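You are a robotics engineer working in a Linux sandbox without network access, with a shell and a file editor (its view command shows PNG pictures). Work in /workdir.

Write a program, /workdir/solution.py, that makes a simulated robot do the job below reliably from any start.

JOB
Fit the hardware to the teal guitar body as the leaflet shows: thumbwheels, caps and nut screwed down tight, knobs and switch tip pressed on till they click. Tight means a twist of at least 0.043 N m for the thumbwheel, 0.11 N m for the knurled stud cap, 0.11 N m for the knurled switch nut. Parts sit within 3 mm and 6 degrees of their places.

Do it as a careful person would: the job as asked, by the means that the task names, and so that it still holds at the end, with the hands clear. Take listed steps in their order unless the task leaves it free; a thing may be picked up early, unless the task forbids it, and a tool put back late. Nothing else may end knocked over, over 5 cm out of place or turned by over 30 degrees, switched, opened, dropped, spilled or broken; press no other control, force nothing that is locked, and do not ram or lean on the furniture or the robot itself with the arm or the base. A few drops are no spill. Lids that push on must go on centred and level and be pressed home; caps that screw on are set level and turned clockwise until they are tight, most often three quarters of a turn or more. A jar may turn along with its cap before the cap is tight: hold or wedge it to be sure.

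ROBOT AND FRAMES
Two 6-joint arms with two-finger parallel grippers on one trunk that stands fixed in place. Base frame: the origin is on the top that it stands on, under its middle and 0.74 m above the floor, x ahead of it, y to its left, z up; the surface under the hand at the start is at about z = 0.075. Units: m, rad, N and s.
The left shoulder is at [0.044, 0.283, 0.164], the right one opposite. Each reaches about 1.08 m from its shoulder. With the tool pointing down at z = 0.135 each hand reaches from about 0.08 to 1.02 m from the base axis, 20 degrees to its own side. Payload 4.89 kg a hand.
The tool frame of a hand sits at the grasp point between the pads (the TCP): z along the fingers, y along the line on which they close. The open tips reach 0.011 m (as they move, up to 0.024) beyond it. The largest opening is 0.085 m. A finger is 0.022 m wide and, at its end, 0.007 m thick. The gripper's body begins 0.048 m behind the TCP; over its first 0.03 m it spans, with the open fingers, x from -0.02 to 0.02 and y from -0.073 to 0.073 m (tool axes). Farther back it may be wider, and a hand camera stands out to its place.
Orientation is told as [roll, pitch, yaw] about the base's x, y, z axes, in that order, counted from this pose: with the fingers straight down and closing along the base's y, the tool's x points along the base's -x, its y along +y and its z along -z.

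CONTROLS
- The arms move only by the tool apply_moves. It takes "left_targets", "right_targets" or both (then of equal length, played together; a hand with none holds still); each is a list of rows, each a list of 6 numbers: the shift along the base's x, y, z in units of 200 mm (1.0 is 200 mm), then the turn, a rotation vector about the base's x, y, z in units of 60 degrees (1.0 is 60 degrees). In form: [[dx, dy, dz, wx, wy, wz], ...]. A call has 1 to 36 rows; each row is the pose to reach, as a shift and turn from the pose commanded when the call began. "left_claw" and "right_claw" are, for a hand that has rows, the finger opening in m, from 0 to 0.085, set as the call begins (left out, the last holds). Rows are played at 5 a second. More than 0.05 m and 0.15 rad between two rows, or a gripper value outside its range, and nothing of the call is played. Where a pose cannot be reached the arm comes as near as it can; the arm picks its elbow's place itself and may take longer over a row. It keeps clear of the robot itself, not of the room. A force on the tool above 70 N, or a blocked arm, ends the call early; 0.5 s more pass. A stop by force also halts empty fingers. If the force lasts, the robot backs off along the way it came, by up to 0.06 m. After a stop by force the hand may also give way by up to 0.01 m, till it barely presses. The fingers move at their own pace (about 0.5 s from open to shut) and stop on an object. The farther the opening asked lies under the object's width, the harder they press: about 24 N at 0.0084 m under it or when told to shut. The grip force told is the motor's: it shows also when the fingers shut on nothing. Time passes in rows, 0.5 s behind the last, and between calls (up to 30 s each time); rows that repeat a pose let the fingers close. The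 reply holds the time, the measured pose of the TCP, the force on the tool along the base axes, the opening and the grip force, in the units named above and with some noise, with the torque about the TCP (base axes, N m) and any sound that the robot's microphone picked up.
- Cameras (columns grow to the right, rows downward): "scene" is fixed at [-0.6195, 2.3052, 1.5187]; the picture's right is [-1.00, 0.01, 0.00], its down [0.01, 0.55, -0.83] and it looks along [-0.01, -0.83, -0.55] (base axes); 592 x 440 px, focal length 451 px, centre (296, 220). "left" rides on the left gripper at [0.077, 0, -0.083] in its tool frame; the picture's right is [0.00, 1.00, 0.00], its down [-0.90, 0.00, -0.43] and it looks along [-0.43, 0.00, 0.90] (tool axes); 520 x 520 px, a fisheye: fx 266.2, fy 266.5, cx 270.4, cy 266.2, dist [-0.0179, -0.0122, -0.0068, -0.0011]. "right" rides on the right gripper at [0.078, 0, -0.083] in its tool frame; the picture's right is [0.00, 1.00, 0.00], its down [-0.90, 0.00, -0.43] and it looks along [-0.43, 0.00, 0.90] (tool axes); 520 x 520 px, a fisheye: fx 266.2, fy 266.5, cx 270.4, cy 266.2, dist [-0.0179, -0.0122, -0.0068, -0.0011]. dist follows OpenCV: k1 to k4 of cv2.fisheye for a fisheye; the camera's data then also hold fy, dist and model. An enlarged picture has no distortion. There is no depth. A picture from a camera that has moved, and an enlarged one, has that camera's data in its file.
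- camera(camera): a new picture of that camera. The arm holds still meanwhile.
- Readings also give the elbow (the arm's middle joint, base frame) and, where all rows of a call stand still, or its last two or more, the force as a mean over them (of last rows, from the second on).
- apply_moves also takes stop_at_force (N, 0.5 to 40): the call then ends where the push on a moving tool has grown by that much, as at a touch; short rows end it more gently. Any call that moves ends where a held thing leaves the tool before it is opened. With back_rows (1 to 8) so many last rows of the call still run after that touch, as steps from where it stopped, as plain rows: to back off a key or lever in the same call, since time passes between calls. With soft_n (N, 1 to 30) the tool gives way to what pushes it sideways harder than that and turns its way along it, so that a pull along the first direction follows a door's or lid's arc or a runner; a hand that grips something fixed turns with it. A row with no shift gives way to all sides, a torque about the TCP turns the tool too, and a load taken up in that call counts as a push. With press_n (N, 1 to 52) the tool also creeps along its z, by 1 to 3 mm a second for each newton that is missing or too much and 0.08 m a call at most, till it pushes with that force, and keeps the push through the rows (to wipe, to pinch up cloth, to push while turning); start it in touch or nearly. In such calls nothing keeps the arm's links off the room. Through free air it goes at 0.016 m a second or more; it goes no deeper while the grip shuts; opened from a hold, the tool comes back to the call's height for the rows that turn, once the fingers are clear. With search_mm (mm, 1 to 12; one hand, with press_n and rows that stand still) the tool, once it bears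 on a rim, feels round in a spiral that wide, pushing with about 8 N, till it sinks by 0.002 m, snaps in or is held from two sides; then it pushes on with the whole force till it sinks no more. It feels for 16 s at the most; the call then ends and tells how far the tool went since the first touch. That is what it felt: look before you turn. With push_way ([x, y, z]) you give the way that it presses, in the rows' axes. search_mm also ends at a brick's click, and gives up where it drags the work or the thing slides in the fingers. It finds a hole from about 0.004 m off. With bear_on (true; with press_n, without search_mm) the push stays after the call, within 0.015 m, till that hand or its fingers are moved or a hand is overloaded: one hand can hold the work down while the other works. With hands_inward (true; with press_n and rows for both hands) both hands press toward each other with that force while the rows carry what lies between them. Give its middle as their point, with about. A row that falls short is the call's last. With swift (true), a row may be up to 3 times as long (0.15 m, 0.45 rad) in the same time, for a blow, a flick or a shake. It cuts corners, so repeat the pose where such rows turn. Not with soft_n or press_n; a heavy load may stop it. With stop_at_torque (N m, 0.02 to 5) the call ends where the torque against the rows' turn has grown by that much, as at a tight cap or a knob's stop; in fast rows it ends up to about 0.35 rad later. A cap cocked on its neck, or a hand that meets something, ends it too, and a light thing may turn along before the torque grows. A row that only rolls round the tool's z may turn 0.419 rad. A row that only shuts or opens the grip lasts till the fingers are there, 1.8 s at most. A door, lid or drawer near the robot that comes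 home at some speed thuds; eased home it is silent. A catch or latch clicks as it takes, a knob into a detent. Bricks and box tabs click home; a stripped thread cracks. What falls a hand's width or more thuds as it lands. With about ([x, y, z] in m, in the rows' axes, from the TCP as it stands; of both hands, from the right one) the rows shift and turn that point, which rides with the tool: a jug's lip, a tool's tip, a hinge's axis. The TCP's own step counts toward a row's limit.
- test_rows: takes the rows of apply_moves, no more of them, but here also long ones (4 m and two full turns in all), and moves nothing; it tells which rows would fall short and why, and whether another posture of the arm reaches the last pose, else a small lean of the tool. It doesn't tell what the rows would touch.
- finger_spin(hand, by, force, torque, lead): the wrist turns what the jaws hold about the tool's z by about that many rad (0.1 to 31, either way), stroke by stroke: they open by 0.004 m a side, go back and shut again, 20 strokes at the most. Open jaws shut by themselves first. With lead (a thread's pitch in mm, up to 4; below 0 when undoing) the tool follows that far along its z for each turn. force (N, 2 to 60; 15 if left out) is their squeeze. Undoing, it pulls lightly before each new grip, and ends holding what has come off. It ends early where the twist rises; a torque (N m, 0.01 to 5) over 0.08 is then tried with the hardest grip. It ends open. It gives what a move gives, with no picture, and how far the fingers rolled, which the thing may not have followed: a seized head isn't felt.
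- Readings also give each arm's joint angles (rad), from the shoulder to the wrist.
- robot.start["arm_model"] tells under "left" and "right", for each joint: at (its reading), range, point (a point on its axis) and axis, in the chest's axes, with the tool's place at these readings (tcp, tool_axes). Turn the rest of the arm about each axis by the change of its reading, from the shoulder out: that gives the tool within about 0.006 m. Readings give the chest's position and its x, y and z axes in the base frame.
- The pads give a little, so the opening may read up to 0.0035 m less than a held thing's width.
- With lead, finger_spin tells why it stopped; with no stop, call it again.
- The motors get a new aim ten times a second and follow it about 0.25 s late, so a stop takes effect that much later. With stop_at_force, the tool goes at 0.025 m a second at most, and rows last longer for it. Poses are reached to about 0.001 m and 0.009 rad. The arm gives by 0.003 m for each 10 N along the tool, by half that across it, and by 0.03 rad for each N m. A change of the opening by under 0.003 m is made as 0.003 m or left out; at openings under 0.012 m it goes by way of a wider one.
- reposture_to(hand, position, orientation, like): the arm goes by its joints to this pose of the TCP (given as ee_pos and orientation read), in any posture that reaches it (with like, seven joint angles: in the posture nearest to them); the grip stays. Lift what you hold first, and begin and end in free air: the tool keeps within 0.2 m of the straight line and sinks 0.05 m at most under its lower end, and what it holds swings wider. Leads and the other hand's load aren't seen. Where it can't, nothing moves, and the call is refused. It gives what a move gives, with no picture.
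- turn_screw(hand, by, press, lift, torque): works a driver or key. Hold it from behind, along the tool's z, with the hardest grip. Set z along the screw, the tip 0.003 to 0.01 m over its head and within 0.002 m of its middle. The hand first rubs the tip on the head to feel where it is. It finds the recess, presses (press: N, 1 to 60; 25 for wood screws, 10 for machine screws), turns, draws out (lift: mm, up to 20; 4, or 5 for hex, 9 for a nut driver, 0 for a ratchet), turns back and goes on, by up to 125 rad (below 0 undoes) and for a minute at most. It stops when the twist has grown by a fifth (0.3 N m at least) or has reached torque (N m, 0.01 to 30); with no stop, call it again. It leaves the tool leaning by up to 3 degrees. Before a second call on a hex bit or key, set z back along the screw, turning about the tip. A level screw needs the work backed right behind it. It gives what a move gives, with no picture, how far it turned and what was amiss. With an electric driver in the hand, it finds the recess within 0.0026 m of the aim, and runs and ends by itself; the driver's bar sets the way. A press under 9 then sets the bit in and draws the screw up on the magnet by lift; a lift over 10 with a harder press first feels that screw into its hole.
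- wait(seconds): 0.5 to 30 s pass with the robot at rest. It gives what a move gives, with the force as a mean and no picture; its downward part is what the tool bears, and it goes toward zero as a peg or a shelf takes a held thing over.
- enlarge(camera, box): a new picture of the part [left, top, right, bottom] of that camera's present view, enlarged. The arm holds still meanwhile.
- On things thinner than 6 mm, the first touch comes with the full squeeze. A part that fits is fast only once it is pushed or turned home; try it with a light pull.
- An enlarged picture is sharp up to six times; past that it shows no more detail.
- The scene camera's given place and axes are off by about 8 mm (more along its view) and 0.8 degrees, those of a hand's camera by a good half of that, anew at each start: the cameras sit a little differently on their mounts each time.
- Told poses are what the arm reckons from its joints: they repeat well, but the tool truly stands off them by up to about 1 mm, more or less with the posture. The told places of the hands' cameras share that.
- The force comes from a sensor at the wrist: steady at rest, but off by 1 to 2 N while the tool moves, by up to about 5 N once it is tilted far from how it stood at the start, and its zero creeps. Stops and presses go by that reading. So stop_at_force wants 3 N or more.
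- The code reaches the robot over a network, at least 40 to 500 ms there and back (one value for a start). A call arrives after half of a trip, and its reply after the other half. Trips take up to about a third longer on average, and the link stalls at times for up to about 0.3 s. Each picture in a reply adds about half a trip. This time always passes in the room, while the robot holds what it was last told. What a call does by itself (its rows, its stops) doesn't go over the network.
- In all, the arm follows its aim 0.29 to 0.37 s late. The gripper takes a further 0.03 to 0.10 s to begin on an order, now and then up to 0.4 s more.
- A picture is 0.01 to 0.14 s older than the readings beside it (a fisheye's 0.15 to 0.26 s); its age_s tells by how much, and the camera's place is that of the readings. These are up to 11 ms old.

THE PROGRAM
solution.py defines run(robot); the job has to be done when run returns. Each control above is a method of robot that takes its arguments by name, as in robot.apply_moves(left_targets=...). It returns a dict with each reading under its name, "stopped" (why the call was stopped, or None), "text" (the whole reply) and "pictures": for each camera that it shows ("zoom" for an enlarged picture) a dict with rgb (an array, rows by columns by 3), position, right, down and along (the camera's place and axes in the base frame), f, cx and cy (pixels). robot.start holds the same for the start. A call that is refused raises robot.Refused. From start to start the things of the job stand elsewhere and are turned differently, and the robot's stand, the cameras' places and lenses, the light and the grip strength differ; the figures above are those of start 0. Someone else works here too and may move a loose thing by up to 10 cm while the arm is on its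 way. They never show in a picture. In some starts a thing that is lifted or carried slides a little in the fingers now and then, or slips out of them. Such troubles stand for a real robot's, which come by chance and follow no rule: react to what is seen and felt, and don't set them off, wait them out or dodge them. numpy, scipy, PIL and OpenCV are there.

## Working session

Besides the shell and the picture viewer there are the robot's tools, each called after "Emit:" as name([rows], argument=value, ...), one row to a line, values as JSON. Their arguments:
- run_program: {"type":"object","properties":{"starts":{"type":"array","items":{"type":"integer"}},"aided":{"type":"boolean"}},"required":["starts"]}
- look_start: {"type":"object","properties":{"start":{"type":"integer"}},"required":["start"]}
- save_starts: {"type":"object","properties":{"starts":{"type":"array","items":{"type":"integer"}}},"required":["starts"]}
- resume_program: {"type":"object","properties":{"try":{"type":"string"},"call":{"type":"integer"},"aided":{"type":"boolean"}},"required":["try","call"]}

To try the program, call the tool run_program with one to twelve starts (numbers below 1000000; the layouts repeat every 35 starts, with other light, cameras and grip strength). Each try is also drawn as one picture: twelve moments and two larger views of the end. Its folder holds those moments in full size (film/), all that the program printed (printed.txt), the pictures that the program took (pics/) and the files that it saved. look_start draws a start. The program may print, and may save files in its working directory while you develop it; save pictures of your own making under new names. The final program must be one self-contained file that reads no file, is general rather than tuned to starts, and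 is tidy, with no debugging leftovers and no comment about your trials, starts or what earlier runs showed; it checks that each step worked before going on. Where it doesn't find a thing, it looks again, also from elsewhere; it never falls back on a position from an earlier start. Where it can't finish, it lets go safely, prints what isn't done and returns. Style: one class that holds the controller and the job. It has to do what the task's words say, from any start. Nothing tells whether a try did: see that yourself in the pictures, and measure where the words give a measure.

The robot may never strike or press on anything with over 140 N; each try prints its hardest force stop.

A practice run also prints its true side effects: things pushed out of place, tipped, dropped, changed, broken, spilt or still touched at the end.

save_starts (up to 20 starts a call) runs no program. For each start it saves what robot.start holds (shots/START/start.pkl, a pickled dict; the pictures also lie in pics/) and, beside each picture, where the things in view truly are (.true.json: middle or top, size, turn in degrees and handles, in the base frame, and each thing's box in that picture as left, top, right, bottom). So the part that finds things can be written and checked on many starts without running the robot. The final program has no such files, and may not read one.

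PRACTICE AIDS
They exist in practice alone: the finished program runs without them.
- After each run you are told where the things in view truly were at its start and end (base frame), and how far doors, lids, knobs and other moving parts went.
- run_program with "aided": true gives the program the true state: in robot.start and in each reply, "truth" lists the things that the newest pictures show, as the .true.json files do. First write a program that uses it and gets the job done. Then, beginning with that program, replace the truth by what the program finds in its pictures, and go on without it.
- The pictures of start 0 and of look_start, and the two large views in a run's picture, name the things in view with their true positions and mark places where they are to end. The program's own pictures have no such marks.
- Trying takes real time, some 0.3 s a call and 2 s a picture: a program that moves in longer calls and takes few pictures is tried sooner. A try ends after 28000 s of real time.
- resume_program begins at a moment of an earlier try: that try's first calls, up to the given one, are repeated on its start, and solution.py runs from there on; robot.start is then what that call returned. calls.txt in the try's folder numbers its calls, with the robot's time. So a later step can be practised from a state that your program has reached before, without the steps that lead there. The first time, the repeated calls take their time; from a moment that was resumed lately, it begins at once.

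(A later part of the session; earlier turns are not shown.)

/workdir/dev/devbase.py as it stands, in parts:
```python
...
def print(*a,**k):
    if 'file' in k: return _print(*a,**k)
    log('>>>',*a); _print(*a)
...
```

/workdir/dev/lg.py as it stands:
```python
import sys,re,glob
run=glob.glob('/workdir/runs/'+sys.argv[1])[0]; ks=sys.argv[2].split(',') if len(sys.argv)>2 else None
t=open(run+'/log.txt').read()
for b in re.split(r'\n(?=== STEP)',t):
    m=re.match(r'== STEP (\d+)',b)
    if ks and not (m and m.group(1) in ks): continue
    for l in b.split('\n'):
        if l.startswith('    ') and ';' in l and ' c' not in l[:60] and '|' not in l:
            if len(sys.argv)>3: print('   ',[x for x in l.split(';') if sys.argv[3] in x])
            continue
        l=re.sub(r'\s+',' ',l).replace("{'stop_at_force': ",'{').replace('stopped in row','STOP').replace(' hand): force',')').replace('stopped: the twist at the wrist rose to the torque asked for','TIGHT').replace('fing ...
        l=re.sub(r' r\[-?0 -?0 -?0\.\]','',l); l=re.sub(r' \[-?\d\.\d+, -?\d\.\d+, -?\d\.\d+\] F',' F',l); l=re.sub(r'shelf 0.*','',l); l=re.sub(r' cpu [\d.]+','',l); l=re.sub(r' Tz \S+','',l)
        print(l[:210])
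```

View /workdir/pics/m.png

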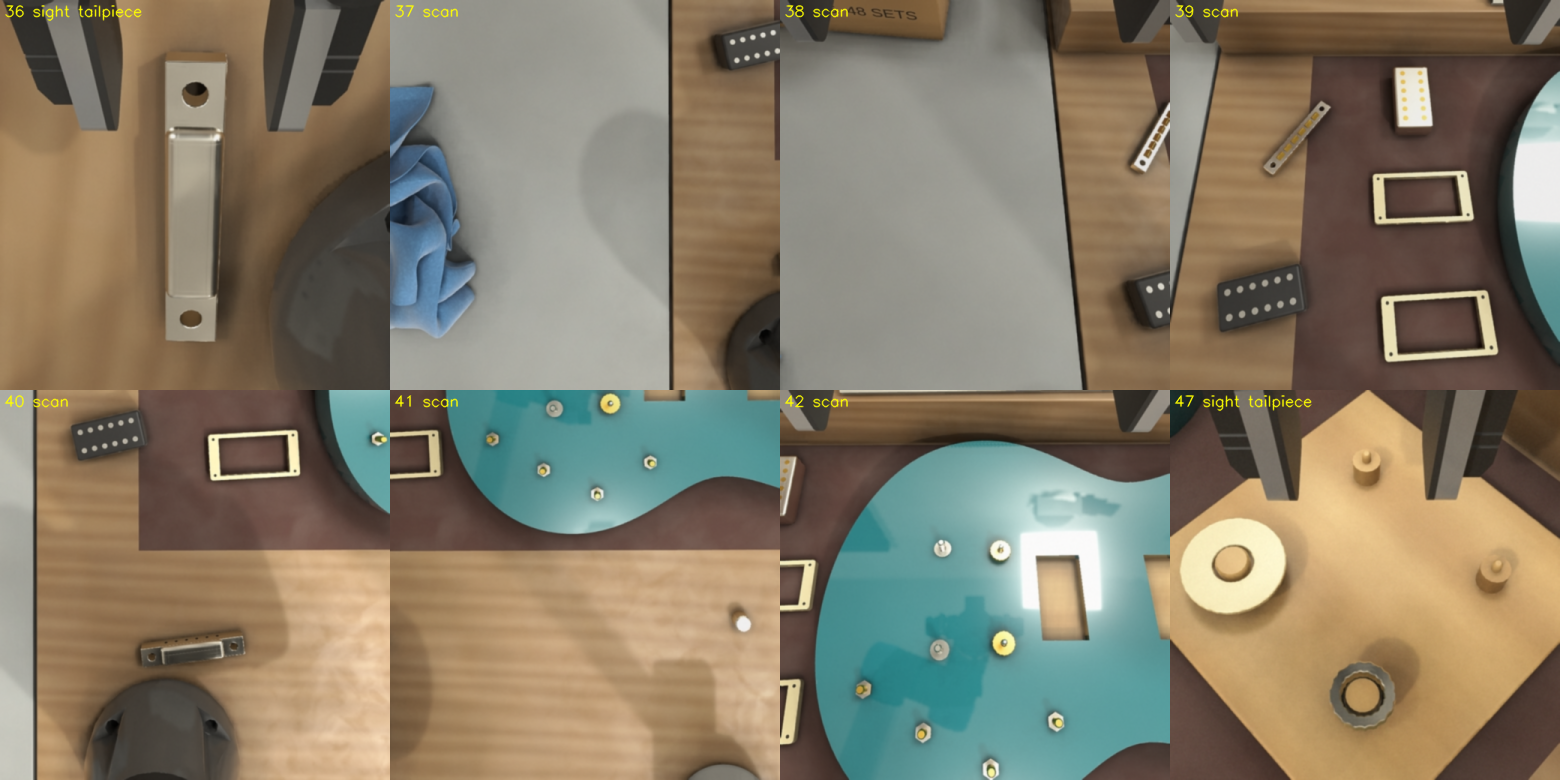

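```bash
cd /workdir && grep -n "LOST" runs/01[789]_*/log.txt | cut -c1-330; for r in runs/018_start1 runs/019_start5; do echo $r; cat $r/printed.txt | tail -32 | cut -c1-260; done
```

```text
runs/017_start2/log.txt:146:    LOST c450 t890 [ 388.3 -227.3   71. ] [-0.011, 1.054, -0.318] F [0.3, -2.0, -2.9] Tz -0.15 gap 0.0 g26 | stopped in row 5 (right hand): the held thing left the tool; the commanded pose is now the measured one
runs/018_start1/log.txt:234:    LOST c491 t1666 [291.8  71.5 115.6] [-0.002, 0.007, -0.012] F [0.6, -0.1, 0.8] Tz 0.01 gap 0.0 g31 | heard: thud stopped in row 5 (left hand): the held thing left the tool; the commanded pose is now the measured one
runs/019_start5/log.txt:262:    LOST c517 t1571 [248.4 285.7  88.4] [0.016, 0.295, 0.185] F [0.7, 1.1, -0.9] Tz 0.02 gap 17.2 g4 | head pan, tilt: [-0.009, 1.148] stopped in row 5 (left hand): the held thing left the tool; the commanded pose is now the measured one
runs/019_start5/log.txt:296:    LOST c588 t1690 [488.2 -79.9 115.2] [0.016, 0.002, 0.009] F [0.8, 0.5, -0.7] Tz 0.0 gap 0.0 g17 | head pan, tilt: [-0.009, 1.148] stopped in row 16 (left hand): the held thing left the tool; the commanded pose is now the measured one
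runs/018_start1
Trying again: the saddle bridge has to be taken anew.
Trying again: the black pickup has to be taken anew.
Trying again: the pickup ring slipped out of the fingers.
Trying again: the site of the switch tip is not where it was.
Trying again: the switch tip does not go onto its site.
Trying again: the right arm did not get where it was sent.
Trying again: the switch tip does not sit on its site.
Trying again: the switch tip does not sit on its site.
Stopping: no switch tip is to be seen.
Not done: switch tip, gold knob, gold knob, black knob, black knob.
runs/019_start5
Trying again: the silver pickup has to be taken anew.
Trying again: the black pickup has to be taken anew.
Trying again: the pickup ring slipped out of the fingers.
Trying again: the pickup ring slipped out of the fingers.
Trying again: the pickup ring has to be taken anew.
Trying again: the switch tip does not sit on its site.
Trying again: the switch tip does not sit on its site.
Trying again: the switch tip does not sit on its site.
Trying again: the switch tip does not sit on its site.
Trying again: the switch tip does not sit on its site.
Trying again: the switch tip does not sit on its site.
Trying again: the switch tip does not click home.
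Trying again: the switch tip does not sit on its site.
Trying again: the switch tip does not sit on its site.
All parts are fitted.
```

```bash
cd /workdir && python3 dev/lg.py 019_start5 12 tip | cut -c1-170 | head -150
```

```text
== STEP 12 switch tip call 838 t2311
 go right [398.8 -353.3 24.9] y-2.09 t0.00 gap 22 room 23.2 tests 1 
 sight v140 switch tip lying True [399.9 -351.4 0.] r[0 0 -33.1] d [1.1 1.9] q ['0.70', '1.00', '0.68']
 go right [410 -335.9 22.3] y0.99 t1.05 gap 22 room 4.4 tests 1 
 sight v141 switch tip lying True [400.2 -351.7 0.] r[0 0 -33.2] d [0.3 -0.3] q ['0.79', '0.97', '0.76']
 {5} goal [410.3 -336.2 22.3] c849 t2334 [410 -335.9 21.9] F [1.0, 2.2, 0.1] gap 22.4 g0 | head pan, tilt: [-0.009, 1.148]
 shut goal [410.3 -336.2 22.3] c850 t2336 [410 -335.9 21.9] F [0.8, 2.1, 0.4] gap 10.0 g45 | head pan, tilt: [-0.009, 1.148]
 held v142 [-9.8 0.7 27.] d [-1. -0.1 0.] r[0 0 -0.2] q0.67
 {14} goal [410.3 -336.2 38.3] c852 t2338 [410 -335.8 38.6] F [0.6, 1.8, -0.5] gap 10.0 g45 | head pan, tilt: [-0.009, 1.148]
 put_down
 go right [365.8 -306.6 27.] y-0.62 t-0.52 gap 17 room 22.4 tests 4 ["right hand would fall short: row 4, 5 (row 4: the arm would meet the robot's body; short by 0.008 m 
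 {3.5} goal [365.8 -306.6 25.] c861 t2354 [365.5 -306.5 26.4] F [-0.8, 2.0, 0.3] gap 10.0 g45 | head pan, tilt: [-0.009, 1.148] STOP 15 (right)
 go right [380 -315.8 28.2] y0.02 t0.00 gap 22 room 30.0 tests 1 
 sight v143 switch tip upright True [379.3 -316.6 0.] r[0 0 -125.1] d [-0.7 -0.7] q ['1.00', '0.57', '0.86']
 {5} goal [379.3 -316.6 28.2] c869 t2371 [378.9 -316.7 28.1] F [0.1, 1.0, -0.6] gap 22.4 g0 | head pan, tilt: [-0.009, 1.148]
 shut goal [379.3 -316.6 28.2] c870 t2372 [378.9 -316.7 28.1] F [0.1, 0.9, -0.6] gap 10.0 g45 | head pan, tilt: [-0.009, 1.148]
 held v144 [-0.8 0 28.1] d [0.1 0.3 0.] q0.89
 {14} goal [379.3 -316.6 44.2] c872 t2375 [379.1 -316.7 43.9] F [-0.5, 1.2, -1.1] gap 10.0 g44 | head pan, tilt: [-0.009, 1.148]
 go right [477.2 -141.6 88.4] y0.32 t0.00 gap 17 room 5.0 tests 1 
 held v145 [-0.7 0 28.1] d [0 -0.1 0.] q0.86
 site v146 [477.9 -141.3 42.] r[0 0 -89.5] d [0 0.] coarse [0 0.1] q0.89
 {4} goal [477.2 -141.5 86.4] c880 t2387 [477.6 -141.3 89.5] F [-0.1, 1.4, 0.6] gap 10.0 g45 | head pan, tilt: [-0.009, 1.148] STOP 10 (right)
 held v147 [-0.7 0 28.1] d [0 -0.1 0.] q0.80
 go right [477.9 -141.3 99.5] y0.32 t0.00 gap 17 room 14.1 tests 1 
 shut goal [477.9 -141.3 107.1] c887 t2396 [477.7 -141.2 107.1] F [-0.5, 1.5, -0.3] gap 0.0 g36 | head pan, tilt: [-0.009, 1.148]
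 {4} goal [477.9 -141.3 88.9] c888 t2400 [478.1 -141.3 100.2] F [-0.5, 1.3, 1.1] gap 0.0 g35 | head pan, tilt: [-0.009, 1.148] STOP 12 (right)
 gauge switch tip 4N foot 18.9
 shut goal [477.9 -141.3 107.1] c890 t2403 [478. -141.4 106.7] F [-0.4, 1.8, -1.0] gap 0.0 g36 | head pan, tilt: [-0.009, 1.148]
 {26} goal [477.9 -141.3 80.1] c891 t2410 [477.7 -141. 87.4] F [-5.0, -0.9, 17.5] gap 0.0 g35 | head pan, tilt: [-0.009, 1.148]
 gauge switch tip 26N foot 6.1
 shut goal [477.9 -141.3 107.1] c893 t2414 [477.7 -141.2 107.2] F [-0.1, 0.5, -1.3] gap 0.0 g36 | head pan, tilt: [-0.009, 1.148]
 {38} goal [477.9 -141.3 75.3] c894 t2422 [477.6 -141. 87.3] F [-8.7, -1.5, 30.6] gap 0.0 g35 | head pan, tilt: [-0.009, 1.148]
 gauge switch tip 38N foot 6.0
 shut goal [477.9 -141.3 107.1] c896 t2425 [477.7 -140.7 107.2] F [-0.3, 1.2, -1.2] gap 0.0 g36 | head pan, tilt: [-0.009, 1.148]
 {4} goal [477.9 -141.3 88.9] c897 t2431 [477.3 -140.8 88.6] F [-0.2, 1.1, -0.1] gap 0.0 g36 | head pan, tilt: [-0.009, 1.148]
 gauge switch tip 4N foot 7.3
stock v149 
    []
>>> Trying again: the switch tip does not sit on its site.
 go right [477.9 -141.3 99.5] y0.01 t0.00 gap 17 room 14.1 tests 1 
 shut goal [477.9 -141.3 107.1] c911 t2452 [478.1 -141.6 107.5] F [-0.3, 1.6, -0.6] gap 0.0 g33 | head pan, tilt: [-0.009, 1.148]
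 {4} goal [477.9 -141.3 88.9] c912 t2457 [477.8 -141.5 88.8] F [-0.3, 1.8, 0.2] gap 0.0 g33 | head pan, tilt: [-0.009, 1.148]
 gauge switch tip 4N foot 7.5
stock v151 
    [' switch tip/lying [482 -87  42] 0.75']
>>> Trying again: the switch tip does not sit on its site.
 go right [465.4 -81.4 64.3] y2.79 t1.05 gap 22 room 2.9 tests 1 
 sight v152 switch tip lying True [481.7 -87.4 42.] r[0 0 71.5] d [-1.1 0.4] q ['0.71', '1.00', '0.67']
 {5} goal [464.2 -81.5 64.3] c929 t2488 [463.8 -81.5 64.5] F [-0.8, 2.0, -0.5] gap 22.0 g0 | head pan, tilt: [-0.009, 1.148]
 shut goal [464.2 -81.5 64.3] c930 t2490 [463.8 -81.5 64.6] F [-0.6, 2.0, -0.1] gap 9.6 g45 | head pan, tilt: [-0.009, 1.148]
 held v153 [-10.4 0.3 27.4] d [-0.5 0.2 0.] r[0 0 -1.2] q0.95
 {14} goal [464.2 -81.5 80.3] c932 t2492 [464.1 -81.7 80.] F [-1.2, 2.0, -1.1] gap 9.6 g44 | head pan, tilt: [-0.009, 1.148]
 put_down
 go right [188.9 -59.5 27.] y0.87 t-0.52 gap 17 room 22.1 tests 1 
 {3.5} goal [188.9 -59.5 25.] c939 t2509 [188.9 -59.2 26.4] F [-0.6, 1.5, -0.1] gap 9.6 g45 | head pan, tilt: [-0.009, 1.148] STOP 15 (right)
 go right [200 -45.8 28.2] y0.25 t0.00 gap 22 room 30.0 tests 1 
 sight v154 switch tip upright True [200.7 -45.5 0.] r[0 0 -40.] d [0.7 0.3] q ['1.00', '0.61', '0.86']
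 {5} goal [200.7 -45.5 28.2] c947 t2525 [200.5 -44.7 28.4] F [-0.4, 1.1, -0.5] gap 22.4 g0 | head pan, tilt: [-0.009, 1.148]
 shut goal [200.7 -45.5 28.2] c948 t2527 [200.5 -44.7 28.4] F [-0.2, 1.3, -0.4] gap 9.6 g44 | head pan, tilt: [-0.009, 1.148]
 held v155 [-0.2 -0.1 28.4] d [-0.9 0.3 0.] q0.96
 {14} goal [200.7 -45.5 44.2] c950 t2529 [200.5 -44.8 44.2] F [-0.5, 1.0, -1.2] gap 9.6 g44 | head pan, tilt: [-0.009, 1.148]
 go right [477.6 -141.4 88.7] y0.32 t-0.01 gap 17 room 5.1 tests 1 
 held v156 [-0.2 0 28.4] d [0 0 0.] q0.92
 site v157 [478.1 -141.3 42.] r[0 0 -89.5] d [0.2 -0.] coarse [0.2 -0.] q0.94
 {4} goal [477.8 -141.4 86.7] c958 t2542 [477.9 -141.2 90.3] F [-0.3, 0.9, 0.8] gap 9.6 g44 | head pan, tilt: [-0.009, 1.148] STOP 10 (right)
 {'press_n': 7, 'search_mm': 3, 'push_way': [0, 0, -1]} goal [477.8 -141.4 90.3] c959 t2548 [477.7 -141.7 89.4] F [-0.9, 1.9, 1.3] gap 9.6 g45 | the right tool went since
 held v158 [-0.2 0 28.4] d [0 0 0.] q0.94
 go right [478.1 -141.3 99.5] y0.32 t0.00 gap 17 room 14.1 tests 1 
 shut goal [478.1 -141.3 107.1] c966 t2557 [478.1 -141.3 107.] F [-0.1, 0.9, -0.6] gap 0.0 g36 | head pan, tilt: [-0.009, 1.148]
 {4} goal [478.1 -141.3 88.9] c967 t2560 [478.4 -141.3 100.2] F [-0.4, 0.9, 0.8] gap 0.0 g35 | head pan, tilt: [-0.009, 1.148] STOP 12 (right)
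 gauge switch tip 4N foot 18.9
 shut goal [478.1 -141.3 107.1] c969 t2563 [478.3 -141.2 107.5] F [0.3, 0.9, -1.3] gap 0.0 g37 | head pan, tilt: [-0.009, 1.148]
 {26} goal [478.1 -141.3 80.1] c970 t2571 [478.2 -141. 87.4] F [-5.2, -1.0, 18.1] gap 0.0 g35 | head pan, tilt: [-0.009, 1.148]
 gauge switch tip 26N foot 6.1
 shut goal [478.1 -141.3 107.1] c972 t2574 [478.3 -141.1 107.2] F [0.1, 1.3, -0.6] gap 0.0 g36 | head pan, tilt: [-0.009, 1.148]
 {38} goal [478.1 -141.3 75.3] c973 t2582 [478.1 -140.9 87.4] F [-9.1, -2.4, 29.7] gap 0.0 g35 | head pan, tilt: [-0.009, 1.148]
 gauge switch tip 38N foot 6.1
 shut goal [478.1 -141.3 107.1] c975 t2586 [477.9 -141.2 107.4] F [0.3, 1.3, -0.8] gap 0.0 g36 | head pan, tilt: [-0.009, 1.148]
 {4} goal [478.1 -141.3 88.9] c976 t2592 [477.9 -141.2 89.1] F [-0.7, 1.6, -0.4] gap 0.0 g36 | head pan, tilt: [-0.009, 1.148]
 gauge switch tip 4N foot 7.8
stock v160 
    []
>>> Trying again: the switch tip does not sit on its site.
 go right [478.1 -141.3 99.5] y0.32 t0.00 gap 17 room 14.1 tests 1 
 shut goal [478.1 -141.3 107.1] c990 t2612 [477.7 -141.4 106.9] F [-0.9, 1.1, -0.4] gap 0.0 g33 | head pan, tilt: [-0.009, 1.148]
 {4} goal [478.1 -141.3 88.9] c991 t2618 [478. -141.5 88.7] F [-0.3, 1.3, -0.3] gap 0.0 g33 | head pan, tilt: [-0.009, 1.148]
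 gauge switch tip 4N foot 7.4
stock v162 
    [' switch tip/lying [ 431 -141   42] 0.74']
>>> Trying again: the switch tip does not sit on its site.
 go right [431.6 -141.3 66.9] y0.52 t0.00 gap 22 room 3.0 tests 1 
 sight v163 switch tip lying True [431.8 -140.1 42.] r[0 0 -56.1] d [0.3 1.2] q ['0.78', '1.00', '0.63']
 go right [431.8 -140.1 66.9] y0.59 t0.00 gap 22 room 3.0 tests 1 
 sight v164 switch tip lying True [431.6 -140.2 42.] r[0 0 -55.8] d [-0.2 -0.1] q ['0.72', '1.00', '0.61']
 {5} goal [431.6 -140.2 66.9] c1011 t2648 [431.7 -140.6 67.] F [-0.2, 0.8, -0.3] gap 22.4 g0 | head pan, tilt: [-0.009, 1.148]
 shut goal [431.6 -140.2 66.9] c1012 t2649 [431.7 -140.6 67.] F [0.1, 1.0, -0.1] gap 10.0 g45 | head pan, tilt: [-0.009, 1.148]
 held v165 [-0.7 0.5 25.] d [-0.1 0.5 -0.] r[0 0 0.7] q0.80
 {14} goal [431.6 -140.2 82.9] c1014 t2652 [431.6 -140.3 82.6] F [-0.2, 1.3, -0.9] gap 10.0 g45 | head pan, tilt: [-0.009, 1.148]
 put_down
 go right [182.7 -52.3 22.3] y3.50 t1.05 gap 17 room 15.2 tests 4 ['right hand would fall short: row 8 (row 8: the arm would meet the other arm; short by 0.01 m and 0.122
 {3.5} goal [200.4 -45.1 23.] c1024 t2670 [200.4 -45.5 25.] F [0.0, 1.8, 0.0] gap 10.0 g45 | head pan, tilt: [-0.009, 1.148] STOP 15 (right)
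 go right [182.7 -52.3 22.3] y3.50 t1.05 gap 22 room 15.2 tests 1 
 sight v166 switch tip lying True [199.7 -46. 0.] r[0 0 109.8] d [-0.3 -0.2] q ['0.85', '1.00', '0.79']
 {5} goal [182.3 -52.3 22.3] c1032 t2685 [182.6 -53. 22.2] F [-1.3, 2.2, -1.1] gap 21.6 g0 | head pan, tilt: [-0.009, 1.148]
 shut goal [182.3 -52.3 22.3] c1033 t2687 [182.6 -53. 22.2] F [-1.5, 2.0, -1.0] gap 9.6 g45 | head pan, tilt: [-0.009, 1.148]
 held v167 [-9.8 -0.1 27.6] d [-0.6 -0.6 0.] r[0 0 1.3] q0.76
 {14} goal [182.3 -52.3 38.3] c1035 t2690 [182.6 -52.8 38.2] F [-1.5, 1.6, -1.5] gap 9.6 g45 | head pan, tilt: [-0.009, 1.148]
 put_down
 go right [188.9 -58.9 27.] y0.87 t-0.52 gap 17 room 22.1 tests 2 ["right hand would fall short: row 2, 3, 4, 5, 6 (row 2: the arm would meet the robot's body; short by 0
 {3.5} goal [188.9 -58.9 25.] c1043 t2710 [189.1 -59. 26.5] F [-0.4, 1.4, -0.5] gap 9.6 g45 | head pan, tilt: [-0.009, 1.148] STOP 16 (right)
 go right [200 -45.8 28.2] y1.81 t0.00 gap 22 room 30.0 tests 1 
 sight v168 switch tip upright True [200.2 -46.6 0.] r[0 0 -40.] d [0.2 -0.8] q ['0.96', '0.59', '0.82']
 {5} goal [200.2 -46.6 28.2] c1051 t2727 [200.3 -47.1 28.3] F [0.0, 1.3, -0.7] gap 21.6 g0 | head pan, tilt: [-0.009, 1.148]
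 shut goal [200.2 -46.6 28.2] c1052 t2728 [200.2 -47.2 28.3] F [-0.2, 1.4, -0.6] gap 10.0 g45 | head pan, tilt: [-0.009, 1.148]
 held v169 [-0.7 0.3 28.3] d [-0.1 0.2 -0.] q0.89
 {14} goal [200.2 -46.6 44.2] c1054 t2731 [200.3 -46.7 43.8] F [0.2, 1.5, -1.1] gap 10.0 g44 | head pan, tilt: [-0.009, 1.148]
 go right [477.3 -141.3 88.6] y-0.31 t-0.00 gap 17 room 5.0 tests 1 
 held v170 [-0.8 0.6 28.3] d [-0.3 0.1 0.] q0.63
 site v171 [478.2 -141.2 42.] r[0 0 -89.5] d [0 0.1] coarse [0 0.1] q0.96
 {4} goal [477.4 -141.2 86.6] c1062 t2745 [477.4 -141. 90.6] F [-0.6, 1.9, 0.8] gap 10.0 g46 | head pan, tilt: [-0.009, 1.148] STOP 9 (right)
 {'press_n': 7, 'search_mm': 3, 'push_way': [0, 0, -1]} goal [477.4 -141.2 90.6] c1063 t2751 [477.4 -141.6 89.3] F [-1.8, 0.9, 1.2] gap 10.0 g44 | the right tool went sin
 held v172 [-0.8 0.2 28.3] d [0.1 0 0.] q0.95
 go right [478.2 -141.2 99.5] y-0.31 t0.00 gap 17 room 14.1 tests 1 
 shut goal [478.2 -141.2 107.1] c1070 t2761 [477.9 -141.7 106.9] F [0.1, 1.2, -0.6] gap 0.0 g37 | head pan, tilt: [-0.009, 1.148]
 {4} goal [478.2 -141.2 88.9] c1071 t2764 [477.8 -141.4 100.1] F [-0.7, 1.3, 0.5] gap 0.0 g35 | head pan, tilt: [-0.009, 1.148] STOP 12 (right)
 gauge switch tip 4N foot 18.8
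 shut goal [478.2 -141.2 107.1] c1073 t2767 [477.8 -141.4 107.1] F [-0.7, 1.7, -0.6] gap 0.0 g36 | head pan, tilt: [-0.009, 1.148]
 {26} goal [478.2 -141.2 80.1] c1074 t2775 [477.9 -141.2 87.6] F [-5.7, 0.1, 17.3] gap 0.0 g35 | head pan, tilt: [-0.009, 1.148]
 gauge switch tip 26N foot 6.3
 shut goal [478.2 -141.2 107.1] c1076 t2778 [478.1 -141.3 107.1] F [-0.6, 1.5, -0.9] gap 0.0 g36 | head pan, tilt: [-0.009, 1.148]
 {38} goal [478.2 -141.2 75.3] c1077 t2786 [478.1 -141. 87.4] F [-8.9, -2.2, 30.3] gap 0.0 g35 | head pan, tilt: [-0.009, 1.148]
 gauge switch tip 38N foot 6.1
 shut goal [478.2 -141.2 107.1] c1079 t2789 [477.9 -141.1 106.8] F [-0.7, 1.7, -0.8] gap 0.0 g36 | head pan, tilt: [-0.009, 1.148]
 {4} goal [478.2 -141.2 88.9] c1080 t2795 [477.5 -141.1 89.1] F [-0.4, 1.1, -0.1] gap 0.0 g36 | head pan, tilt: [-0.009, 1.148]
 gauge switch tip 4N foot 7.8
stock v174 
    []
>>> Trying again: the switch tip does not sit on its site.
 go right [478.2 -141.2 99.5] y0.01 t0.00 gap 17 room 14.1 tests 1 
 shut goal [478.2 -141.2 107.1] c1094 t2816 [478.1 -141.4 106.6] F [-0.7, 0.9, -0.6] gap 0.0 g35 | head pan, tilt: [-0.009, 1.148]
 {4} goal [478.2 -141.2 88.9] c1095 t2822 [477.7 -141.4 89.3] F [0.1, 1.4, -0.2] gap 0.0 g35 | head pan, tilt: [-0.009, 1.148]
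 gauge switch tip 4N foot 8.0
stock v176 
    [' switch tip/lying [ 516 -158   42] 0.77']
>>> Trying again: the switch tip does not sit on its site.
 go right [500.2 -149. 64.3] y2.62 t1.05 gap 22 room 2.8 tests 1 
 sight v177 switch tip lying True [515.1 -156.3 42.] r[0 0 65.] d [-1.1 1.9] q ['0.65', '1.00', '0.54']
 {5} goal [498.4 -148.5 64.3] c1112 t2852 [498.4 -148.1 64.] F [-0.5, 2.3, -1.0] gap 22.0 g0 | head pan, tilt: [-0.009, 1.148]
 shut goal [498.4 -148.5 64.3] c1113 t2854 [498.3 -148.2 64.] F [-1.1, 2.5, -0.8] gap 9.6 g45 | head pan, tilt: [-0.009, 1.148]
 held v178 [-9.8 0.2 27.] d [0 0.3 0.] r[0 0 -2.4] q0.96
```

```bash
cd /workdir && for r in 019_start5 018_start14 018_start4 018_start1 018_start7; do echo $r; python3 dev/lg.py $r 12,13 tip | grep -E "gauge|heard|\{26|\{38|>>>|STEP|press_n" | sed 's/head pan, tilt: [^]]*]//' | cut -c1-190 | tail -24; done
```

```text
019_start5
 {26} goal [477.9 -141.4 80.1] c1152 t2933 [478.6 -141.8 98.7] F [-0.2, 1.4, 3.5] gap 0.0 g36 |  STOP 25 (right)
 gauge switch tip 26N foot 17.4
 {38} goal [477.9 -141.4 75.3] c1155 t2942 [479. -142. 98.6] F [1.9, 2.1, 3.9] gap 0.0 g36 |  STOP 25 (right)
 gauge switch tip 38N foot 17.3
 gauge switch tip 4N foot 17.4
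>>> Trying again: the switch tip does not click home.
 gauge switch tip 4N foot 17.4
 {26} goal [477.9 -141.4 80.1] c1167 t2969 [478.8 -141.6 98.2] F [2.0, 2.8, 2.6] gap 0.0 g36 |  STOP 25 (right)
 gauge switch tip 26N foot 16.9
 {38} goal [477.9 -141.4 75.3] c1170 t2978 [479.7 -140.6 95.6] F [3.0, 2.7, 2.2] gap 0.0 g37 |  STOP 29 (right)
 gauge switch tip 38N foot 14.3
 gauge switch tip 4N foot 6.3
>>> Trying again: the switch tip does not sit on its site.
 gauge switch tip 4N foot 6.8
>>> Trying again: the switch tip does not sit on its site.
 gauge switch tip 4N foot 18.5
 {26} goal [478. -141.6 80.1] c1266 t3163 [478.8 -142.6 93.4] F [-0.2, -0.1, 2.6] gap 0.0 g35 |  heard: snap STOP 30 (right)
 gauge switch tip 26N foot 12.1c
 gauge switch tip 4N foot 12.3c
== STEP 13 gold knob call 1270 t3173
 gauge gold knob 4N foot 3.5
 {26} goal [305.3 27.8 71.9] c1298 t3228 [305.5 28. 84.6] F [-0.8, 0.7, 0.8] gap 0.0 g35 |  heard: snap STOP 31 (right)
 gauge gold knob 26N foot 2.3c
 gauge gold knob 4N foot 2.3c
018_start14
== STEP 12 switch tip call 599 t1903
 {'press_n': 7, 'search_mm': 3, 'push_way': [0, 0, -1]} goal [530.9 -89.9 91.8] c662 t2010 [530.8 -90.6 87.5] F [0.0, 1.6, 2.2] gap 9.6 g30 | the right tool went since the first touch: [-0.0
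 gauge switch tip 4N foot 17.3 
 {26} goal [530.5 -90.1 83.9] c675 t2037 [531.1 -89.7 93.1] F [-5.2, -2.3, 23.2] gap 0.0 g20 | heard: snap
>>> Trying again: the right arm did not get where it was sent.
 gauge switch tip 4N foot 12.4 clicked
>>> Trying again: the switch tip does not sit on its site.
 gauge switch tip 4N foot 12.3 clicked
>>> Trying again: the switch tip does not sit on its site.
>>> Stopping: no switch tip is to be seen.
>>> Not done: switch tip, gold knob, gold knob, black knob, black knob.
018_start4
== STEP 12 switch tip call 576 t1704
 {'press_n': 7, 'search_mm': 3, 'push_way': [0, 0, -1]} goal [529.2 -91.9 89.7] c649 t1807 [529.1 -92.1 87.8] F [0.9, 0.4, 1.3] gap 9.9 g42 | the right tool went since the first touch: [-0.0
 gauge switch tip 4N foot 16.9 
 {26} goal [529.3 -91.8 83.9] c662 t1831 [530 -91.5 92.9] F [-1.8, -0.3, 21.6] gap 0.0 g32 | heard: snap
>>> Trying again: the right arm did not get where it was sent.
 gauge switch tip 4N foot 12.1 clicked
>>> Trying again: the switch tip does not sit on its site.
 gauge switch tip 4N foot 12.0 clicked
>>> Trying again: the switch tip does not sit on its site.
>>> Stopping: no switch tip is to be seen.
>>> Not done: switch tip, gold knob, gold knob, black knob, black knob.
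018_start1
== STEP 12 switch tip call 637 t2133
>>> Trying again: the site of the switch tip is not where it was.
 {'press_n': 7, 'search_mm': 3, 'push_way': [0, 0, -1]} goal [526. -94.5 91.7] c692 t2215 [525.5 -94.9 89.3] F [0.3, 0.7, 1.5] gap 9.9 g41 | the right tool went since the first touch: [-0.00
>>> Trying again: the switch tip does not go onto its site.
 {'press_n': 7, 'search_mm': 3, 'push_way': [0, 0, -1]} goal [526.1 -93.9 89.9] c718 t2263 [526.4 -94.5 88.8] F [0.1, 1.4, 0.6] gap 9.9 g41 | the right tool went since the first touch: [0.0,
 gauge switch tip 4N foot 18.1 
 {26} goal [526. -94.2 83.9] c731 t2288 [526.7 -93.5 93.5] F [-3.7, -1.2, 23.3] gap 0.0 g30 | heard: snap
>>> Trying again: the right arm did not get where it was sent.
 gauge switch tip 4N foot 12.6 clicked
>>> Trying again: the switch tip does not sit on its site.
 gauge switch tip 4N foot 12.7 clicked
>>> Trying again: the switch tip does not sit on its site.
>>> Stopping: no switch tip is to be seen.
>>> Not done: switch tip, gold knob, gold knob, black knob, black knob.
018_start7
```

```bash
cd /workdir && for r in 018_start1 019_start5; do echo $r; python3 dev/lg.py $r 2,3,6,7,8,9 ring | grep -E "held|shut goal.* g[1-9][0-9]? \||LOST|>>>|STEP|go |put_down|pickup ring" | grep -v "gap 0.0" | sed 's/head pan, tilt: [^]]*]//' | cut -c1-150 ; done; tail -30 runs/018_start1/calls.txt | head -3; ls runs/018_start1 | grep -v "^v\|snap"
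```

```text
018_start1
== STEP 2 tailpiece call 197 t934
 go left [558. 518.9 27.2] y1.78 t0.00 gap 30 room 5.5 tests 2 
 shut goal [558. 519.5 27.2] c207 t954 [558.4 518.9 27.4] F [0.7, -0.9, 0.8] gap 18.0 g41 | 
 held v28 [-1.4 0 27.3] d [0.3 0.7 0.1] r[0 0 0.3] q0.72
 go left [447.4 165.3 71.6] y-0.01 t0.00 gap 25 room 7.9 tests 1 
 held v29 [-1.5 -0.1 27.3] d [0 0.2 0.] r[0.4 0 -0.3] q0.72
 held v31 [-1.5 0 27.3] d [0 0.2 -0.] r[0.4 0 -0.1] q0.77
 go left [448.5 163.9 83.5] y0.01 t0.00 gap 25 room 19.8 tests 1 
== STEP 3 saddle bridge call 227 t992
 go left [247.8 368.4 25.2] y1.15 t0.90 gap 24 room 30.0 tests 10 ["left hand would fall short: row 5, 6 (row 5: the arm would meet the robot's body; 
 shut goal [247.9 368.1 25.2] c243 t1006 [247.8 368. 25.2] F [2.5, 0.2, 0.5] gap 12.8 g41 | 
 held v33 [-12.9 -0.1 24.3] d [-0.2 0.3 0.] r[0 0 -0.1] q0.85
 put_down
 go left [475.8 493.3 25.2] y1.00 t0.90 gap 20 room 30.0 tests 1 
 go left [470 483.9 25.7] y1.00 t0.00 gap 24 room 30.0 tests 1 
 shut goal [470.6 484.5 25.7] c260 t1036 [471.5 484.1 25.9] F [0.1, -0.7, 0.9] gap 12.8 g41 | 
 held v35 [-0.2 0.2 25.8] d [-0.8 -0.4 0.1] q0.75
 go left [448.5 113.7 77.] y0.01 t-0.00 gap 20 room 12.8 tests 1 
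 held v36 [0 -0.1 25.8] d [-0.3 0.2 0.] r[-0.9 0 0.2] q0.86
 put_down
 go left [499.8 453.7 25.8] y0.38 t-0.00 gap 20 room 30.0 tests 1 
>>> Trying again: the saddle bridge has to be taken anew.
 go left [500 453.9 25.7] y0.38 t0.00 gap 24 room 30.0 tests 1 
 shut goal [500.5 453.9 25.7] c281 t1070 [500.8 453.8 25.6] F [0.2, -0.8, 1.6] gap 12.8 g41 | 
 held v38 [0.3 0.2 25.5] d [0 0 0.1] q0.93
 go left [449. 113.8 76.7] y0.01 t-0.00 gap 20 room 12.5 tests 1 
 held v39 [0.2 0.2 25.5] d [0 -0.1 0.] r[-0.3 0 -0.2] q0.85
 held v41 [0.2 0.2 25.5] d [0 -0.1 0.] r[-0.3 0 -0.1] q0.89
 go left [448.6 114.2 88.4] y0.01 t0.00 gap 20 room 23.8 tests 1 
== STEP 6 silver pickup call 395 t1508
 go left [399.5 334.4 38.8] y0.73 t0.00 gap 48 room 26.6 tests 2 
 shut goal [399.8 334.8 38.8] c405 t1525 [400.6 334.2 39.] F [0.0, -1.1, 1.6] gap 36.1 g41 | 
 held v53 [-0.4 0.1 38.9] d [-1.1 -0.5 0.1] r[0 0 0.5] q0.99
 go left [446.9 63.5 69.1] y0.00 t0.00 gap 43 room 7.1 tests 1 
 held v54 [-0.4 0.1 38.9] d [0 0 0.1] r[-0.4 0 0.] q1.00
 held v56 [-0.4 0.1 38.9] d [0 0 0.1] r[-0.5 0 0.] q1.00
 go left [447.5 63.1 77.8] y0.01 t0.00 gap 43 room 13.4 tests 1 
== STEP 7 black pickup call 425 t1558
 go left [521.5 330.4 38.8] y0.52 t0.00 gap 48 room 30.0 tests 1 
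 shut goal [521.9 330.3 38.8] c432 t1569 [522.4 330.2 38.5] F [0.0, 0.1, 1.0] gap 36.1 g40 | 
 held v58 [0.5 0 38.3] d [-0.4 0.2 0.2] r[0 0 0.1] q1.00
 go left [449.4 -30.8 68.4] y0.01 t0.00 gap 43 room 6.4 tests 1 
 held v59 [3. 0.1 38.4] d [0 2.6 -0.1] r[1.2 0 0.1] q0.86
 put_down
 go left [260.4 2.7 38.4] y-0.83 t0.00 gap 43 room 29.8 tests 1 
>>> Trying again: the black pickup has to be taken anew.
 go right [260 3.1 38.8] y-0.83 t0.00 gap 48 room 29.1 tests 2 
 shut goal [260.3 3.1 38.8] c456 t1610 [260.5 2.8 39.] F [0.6, -0.5, 1.0] gap 36.1 g40 | 
 held v61 [0.3 0 38.8] d [-0.1 -0.1 0.2] r[-0.1 0 0.] q1.00
 go right [449. -30.8 68.9] y0.01 t-0.00 gap 43 room 6.9 tests 1 
 held v62 [0.3 0 38.7] d [0 0 0.1] r[-0.4 0 -0.] q1.00
 held v64 [0.3 0 38.7] d [0 0 0.1] r[-0.4 0 -0.] q1.00
 go right [448.4 -30.4 77.8] y0.01 t0.00 gap 43 room 15.8 tests 1 
== STEP 8 pickup ring call 476 t1642
 go left [160.8 74.7 23.5] y-0.03 t0.00 gap 58 room 30.0 tests 2 
 sight v65 pickup ring upright True [161. 75.5 0.] r[0 0 88.5] d [0.1 0.8] q ['1.00']
 shut goal [161. 75.5 23.5] c486 t1661 [161.9 74.9 24.2] F [0.1, -0.5, 0.4] gap 46.0 g41 | 
 held v66 [0.7 -0.1 23.9] d [-0.6 -0.2 0.3] r[-0.1 0 0.3] q0.97
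    ['    pickup ring [214  72   0] 0.88', ' pickup ring [352 455   0] 0.88']
>>> Trying again: the pickup ring slipped out of the fingers.
 go left [214.9 72.8 23.5] y-0.03 t0.00 gap 58 room 30.0 tests 1 
 sight v69 pickup ring upright True [215. 72.5 0.] r[0 0 89.1] d [0 -0.3] q ['1.00']
 shut goal [215. 72.5 23.5] c507 t1692 [215.3 72.2 24.] F [0.5, -0.1, 0.0] gap 46.0 g40 | 
 held v70 [0.4 0 23.5] d [-0.3 0 0.5] r[-0.1 0 0.] q0.95
 go left [448.2 63.3 65.6] y0.01 t-0.00 gap 53 room 4.2 tests 1 
 held v71 [0.5 0 23.4] d [0 0.1 0.1] r[-0.1 0 -0.] q0.97
 held v73 [0.4 -0.1 23.4] d [0 0 0.1] r[-0.1 0 -0.] q0.88
 go left [447.7 62.8 71.5] y0.02 t0.00 gap 53 room 6.6 tests 1 
 gauge pickup ring 4N foot 0.4 
== STEP 9 pickup ring call 527 t1726
 go left [352.1 455.4 23.5] y-0.80 t0.00 gap 58 room 30.0 tests 1 
 sight v74 pickup ring upright True [352.1 455. 0.] r[0 0 43.2] d [0 -0.4] q ['1.00']
 shut goal [352.1 455. 23.5] c534 t1738 [353.3 454.8 23.5] F [0.6, -0.2, 1.4] gap 46.0 g40 | 
 held v75 [0.8 -0.1 23.1] d [0.7 -0.1 0.4] r[-0.1 0 0.1] q0.91
 go left [450.4 -31.2 65.2] y0.02 t0.00 gap 53 room 4.9 tests 1 
 held v76 [1. -0.1 22.9] d [0 0.2 0.2] r[-0.1 0 -0.] q0.98
 held v78 [1.1 -0.1 22.9] d [0 0.2 0.2] r[-0.1 0 -0.] q0.89
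 go left [448.4 -30.6 71.5] y0.01 t0.00 gap 53 room 8.5 tests 1 
 gauge pickup ring 4N foot 0.4 
019_start5
== STEP 2 tailpiece call 206 t731
 go left [83.3 230.6 29.4] y-1.15 t0.30 gap 30 room 30.0 tests 2 
 shut goal [83.1 230.8 29.4] c217 t753 [82.5 230.2 29.3] F [-0.1, 0.6, 1.2] gap 18.0 g45 | 
 held v38 [-3.4 -0.1 29.5] d [-0.9 -0.2 0.1] r[0 0 0.2] q0.82
 go left [404.1 115.7 73.6] y-0.00 t0.30 gap 25 room 7.6 tests 1 
 held v39 [-3.1 -0.1 29.6] d [0 0.3 0.] r[-0.8 0 -0.1] q0.91
 held v41 [-3.1 -0.1 29.6] d [0 0.2 0.] r[-0.5 0 -0.1] q0.92
 go left [399.6 115.3 83.5] y-0.00 t0.00 gap 25 room 19.8 tests 1 
== STEP 3 saddle bridge call 236 t790
 go left [193.3 189.6 25.7] y-1.29 t0.00 gap 24 room 22.6 tests 1 
 shut goal [193.7 189.8 25.7] c243 t804 [193.3 189.4 26.3] F [0.2, 0.3, 0.0] gap 13.2 g45 | 
 held v43 [-0.1 -0.2 26.2] d [-0.6 -0.4 0.1] r[0 0 0.2] q0.93
 go left [399.5 65.5 77.5] y-0.01 t0.00 gap 20 room 13.3 tests 1 
 held v44 [0.1 -0.2 26.2] d [0 0.2 -0.] r[-0.5 0 -0.3] q0.85
 held v46 [0.2 -0.2 26.2] d [0 0.3 0.] r[-0.6 0 -0.1] q0.91
 go left [399.6 65.1 88.4] y0.00 t0.00 gap 20 room 23.8 tests 1 
== STEP 6 silver pickup call 392 t1325
 go left [474.9 328.4 38.8] y-0.38 t0.00 gap 48 room 30.0 tests 2 
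 shut goal [476. 328.5 38.8] c403 t1346 [475.8 327.8 37.9] F [-0.4, 0.2, -0.9] gap 36.0 g45 | 
 held v66 [0.4 -0.2 37.9] d [-0.5 0.3 -0.] r[0 0 0.4] q1.00
 go left [397.4 15.2 68.1] y0.00 t0.00 gap 43 room 6.1 tests 1 
 held v67 [4.5 0.2 37.9] d [0.4 4.1 -0.] r[2.9 0 -0.4] q0.58
 put_down
 go left [200.2 -45.1 38.1] y-1.00 t0.00 gap 43 room 30.0 tests 1 
>>> Trying again: the silver pickup has to be taken anew.
 go right [200 -44.8 38.8] y2.14 t0.00 gap 48 room 30.0 tests 2 
 shut goal [199.7 -45.2 38.8] c428 t1392 [199.4 -44.8 39.4] F [-0.2, 0.6, -0.1] gap 36.0 g44 | 
 held v69 [0.6 -0.1 39.4] d [0 -0.1 0.] r[0 0 -0.1] q1.00
 go right [397.6 15.3 69.4] y0.00 t-0.00 gap 43 room 7.4 tests 1 
 held v70 [0.7 -0.1 39.3] d [0 -0.1 0.] r[0 0 0.1] q1.00
 held v72 [0.7 -0.1 39.3] d [0 -0.1 0.] r[0 0 -0.1] q1.00
 go right [396.9 14.5 77.8] y0.01 t0.00 gap 43 room 13.4 tests 1 
== STEP 7 black pickup call 448 t1445
 go left [313.8 430.9 38.8] y-0.80 t0.00 gap 48 room 18.9 tests 2 
 shut goal [313.7 431.8 38.8] c459 t1465 [313.8 431.2 39.1] F [0.9, -0.8, -0.4] gap 36.0 g45 | 
 held v74 [0.5 -0.2 38.9] d [-0.2 -0.1 0.2] r[0 0 0.1] q1.00
 go left [398.3 -79.4 69.1] y0.01 t-0.00 gap 43 room 7.1 tests 1 
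 held v75 [3.9 0.1 38.9] d [0.3 3.5 -0.] r[2.1 0 -0.3] q0.65
 put_down
 go left [200.3 -45.8 39.1] y-1.00 t-0.00 gap 43 room 30.0 tests 1 
>>> Trying again: the black pickup has to be taken anew.
 go right [200 -45.5 38.8] y2.14 t0.00 gap 48 room 30.0 tests 2 
 shut goal [199.7 -45.4 38.8] c484 t1512 [200.4 -44.5 39.] F [0.7, 0.5, -0.5] gap 36.0 g45 | 
 held v77 [0.1 0 38.8] d [1.1 0.4 0.2] r[0.1 0 0.] q1.00
 go right [398. -79.5 68.9] y0.01 t-0.00 gap 43 room 6.9 tests 1 
 held v78 [0.2 -0.1 38.8] d [0 0 0.1] r[0.2 0 0.] q1.00
 held v80 [0.2 -0.1 38.8] d [0 0 0.1] r[0.1 0 0.] q1.00
 go right [396.6 -79.3 77.8] y0.01 t0.00 gap 43 room 15.9 tests 1 
== STEP 8 pickup ring call 503 t1548
 go left [232.2 282.4 25.8] y0.17 t0.30 gap 58 room 30.0 tests 2 
 sight v81 pickup ring upright True [231.5 283.3 0.] r[0 0 100.6] d [-0.5 0.9] q ['1.00']
 shut goal [231.7 283.3 25.8] c514 t1567 [230.9 282.3 25.6] F [1.2, 0.6, -0.1] gap 46.0 g44 | 
 held v82 [-7.8 -0.2 24.4] d [-0.7 0.4 -0.] q0.99
 LOST c517 t1571 [248.4 285.7 88.4] F [0.7, 1.1, -0.9] gap 17.2 g4 |  STOP 5 (left hand): the held thing left the tool; the commanded pose is now the 
    ['    pickup ring [386 328   0] 0.85', ' pickup ring [209 325   0] 0.82']
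>>> Trying again: the pickup ring slipped out of the fingers.
 go left [386. 328.1 23.5] y-1.50 t0.00 gap 58 room 30.0 tests 1 
 sight v85 pickup ring upright True [386.1 328.9 0.] r[0 0 5.7] d [0.1 0.8] q ['1.00']
 shut goal [386.1 328.9 23.5] c534 t1602 [385.5 328.5 23.3] F [1.2, 0.8, -0.2] gap 46.0 g45 | 
 held v86 [0.9 -0.1 23.2] d [-0.3 0.3 0.1] q1.00
 go left [396.4 14.7 65.6] y0.01 t-0.01 gap 53 room 4.2 tests 1 
 held v87 [1. -0.2 23.2] d [-0.1 0.1 0.] q0.99
 held v89 [1. -0.2 23.2] d [-0.1 0.1 0.] r[0.1 0 -0.] q0.91
 go left [396.7 13.9 71.5] y0.01 t0.00 gap 53 room 6.6 tests 1 
 gauge pickup ring 4N foot -0.2
== STEP 9 pickup ring call 553 t1638
 go left [215.1 328.1 25.2] y0.45 t0.75 gap 58 room 30.0 tests 7 ["left hand would fall short: row 4, 5 (row 4: the arm would meet the robot's body; s
 sight v90 pickup ring upright True [209.1 325.8 0.] r[0 0 117.6] d [0.1 0.7] q ['0.86']
 shut goal [215.1 329. 25.2] c566 t1651 [214.7 328.3 25.6] F [-0.3, 1.9, 1.4] gap 46.0 g45 | 
 held v91 [-12.6 -0.2 23.1] d [-0.3 0.4 0.1] r[0 0 -0.1] q0.79
 put_down
 go left [356.3 345.4 25.8] y0.20 t0.75 gap 53 room 30.0 tests 1 
 go left [350 343.9 23.5] y0.21 t0.00 gap 58 room 30.0 tests 1 
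 sight v92 pickup ring upright True [349.5 343.3 0.] r[0 0 101.5] d [-0.5 -0.6] q ['0.85']
 shut goal [349.5 343.3 23.5] c583 t1682 [349.1 342.5 24.2] F [1.1, 0.3, -0.8] gap 46.0 g45 | 
 held v93 [-0.4 -0.2 24.] d [-0.5 0.1 0.2] q0.83
>>> Trying again: the pickup ring slipped out of the fingers.
    ['    pickup ring [383  13  42] 0.52']
 go left [383.1 13.1 65.5] y0.03 t0.00 gap 58 room 2.6 tests 2 
 sight v116 pickup ring upright True [386.2 12.8 42.] r[0 0 90.5] d [3.1 -0.3] q ['0.62']
 go left [386.2 12.8 65.5] y0.01 t0.00 gap 58 room 3.2 tests 1 
 sight v117 pickup ring upright True [386.2 12.9 42.] r[0 0 90.5] d [0 0.1] q ['0.62']
 shut goal [386.2 12.9 65.5] c701 t1880 [385.5 12.5 65.8] F [1.3, 0.4, -1.1] gap 46.0 g45 | 
 held v118 [-3.4 -0.2 23.8] d [-0.2 -2.6 0.] r[0 0 0.2] q0.60
 go left [392.9 -79.6 66.1] y0.01 t0.00 gap 53 room 5.8 tests 1 
 held v119 [-0.5 -0.2 23.8] d [0 2.9 -0.] r[0.3 0 -0.1] q0.62
 put_down
 go left [436.7 343.9 24.1] y0.15 t0.00 gap 53 room 30.0 tests 1 
>>> Trying again: the pickup ring has to be taken anew.
 go left [440 344.3 23.5] y0.15 t0.00 gap 58 room 30.0 tests 1 
 sight v120 pickup ring upright True [446.7 345.2 0.] r[0 0 98.5] d [6.7 0.9] q ['0.99']
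 go left [446.7 345.2 23.5] y0.15 t0.00 gap 58 room 30.0 tests 1 
 sight v121 pickup ring upright True [446.9 344.7 0.] r[0 0 98.6] d [0.1 -0.5] q ['1.00']
 shut goal [446.9 344.7 23.5] c726 t1920 [446.2 344. 23.4] F [1.1, 0.2, -1.3] gap 46.0 g44 | 
 held v122 [-0.8 -0.2 23.4] d [-0.4 0 -0.] r[0 0 -0.1] q0.99
 go left [395.5 -79.6 65.8] y0.01 t0.00 gap 53 room 5.5 tests 1 
 held v123 [-0.7 -0.1 23.4] d [0 0 0.] q0.98
 held v125 [-0.7 -0.2 23.4] d [0 0 0.] r[0.1 0 0.] q0.90
 go left [397.5 -79.4 71.5] y0.01 t0.00 gap 53 room 8.5 tests 1 
 gauge pickup ring 4N foot -0.2
874 2482.1 s test_rows
875 2484.9 s apply_moves
876 2486.3 s apply_moves
calls.txt
film
film.png
log.txt
pics
printed.txt
solution.py
```

```bash
cd /workdir && cat runs/01[789]_*/log.txt | grep "sight v" | sed -E 's/.*sight v[0-9]+ //; s/ (True|False) .* q / \1 /' | python3 -c "
import sys,re,collections
d=collections.defaultdict(list)
for l in sys.stdin:
    m=re.match(r'(.*) (True|False) (.*)',l); q=max(map(float,re.findall(r'[\d.]+',m[3]))); d[m[1],m[2]].append(q)
for k,v in sorted(d.items()): print(k,len(v),sorted(v)[:9])
"; cat runs/01[789]_*/log.txt | grep -A1 "^stock" | grep -v "^stock\|^--" | tr ';' '\n' | python3 -c "
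import sys,re,collections
d=collections.defaultdict(set)
for l in sys.stdin:
    m=re.match(r'\s*(.*) \[(.*)\] (\S+)',l)
    if m: d[m[1]].add(float(m[3]))
for k,v in sorted(d.items()): print(k,sorted(v)[:22])
"
```

```text
black knob [0.65, 0.66, 0.67, 0.72, 0.73, 0.74, 0.75, 0.76, 0.77, 0.78, 0.79, 0.8, 0.81, 0.82, 0.83, 0.84, 0.85, 0.86, 0.87, 0.88, 0.89, 0.9]
black pickup [0.73, 0.74, 0.75, 0.76, 0.78, 0.79]
gold knob [0.85, 0.86, 0.87, 0.89, 0.9, 0.91, 0.92, 0.93, 0.94, 0.95, 0.96]
pickup ring [0.52, 0.81, 0.82, 0.83, 0.84, 0.85, 0.86, 0.87, 0.88, 0.89, 0.9]
saddle bridge [0.65, 0.72, 0.74, 0.77, 0.78, 0.79, 0.8, 0.81, 0.83, 0.84, 0.87, 0.88, 0.89, 0.9, 0.91, 0.92]
silver pickup [0.64, 0.69, 0.7, 0.71, 0.72, 0.73, 0.74, 0.76, 0.77]
stud cap [0.56, 0.57, 0.59, 0.61, 0.88, 0.9, 0.94, 0.95, 0.96, 0.97, 0.98]
switch nut [0.94, 0.95, 0.96, 0.97]
switch plate [0.94, 0.95, 0.96]
switch tip/flipped [0.56, 0.64, 0.66, 0.75, 0.77, 0.78, 0.81]
switch tip/lying [0.21, 0.24, 0.34, 0.46, 0.47, 0.49, 0.5, 0.52, 0.54, 0.55, 0.56, 0.57, 0.59, 0.74, 0.75, 0.77, 0.79, 0.8, 0.82, 0.85, 0.86, 0.87]
tailpiece [-0.86, -0.74, -0.62, -0.53, -0.4, -0.29, -0.13, -0.04, 0.09, 0.22, 0.32, 0.45, 0.52, 0.59, 0.6, 0.68, 0.74, 0.8, 0.82, 0.83, 0.85, 0.86]
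thumbwheel [0.76, 0.79, 0.88, 0.89, 0.9, 0.91, 0.92, 0.93, 0.94, 0.95]Traceback (most recent call last):
  File "<string>", line 5, in <module>
    m=re.match(r'(.*) (True|False) (.*)',l); q=max(map(float,re.findall(r'[\d.]+',m[3]))); d[m[1],m[2]].append(q)
                                               ~~~^^^^^^^^^^^^^^^^^^^^^^^^^^^^^^^^^^^^^^^
ValueError: max() iterable argument is empty
```

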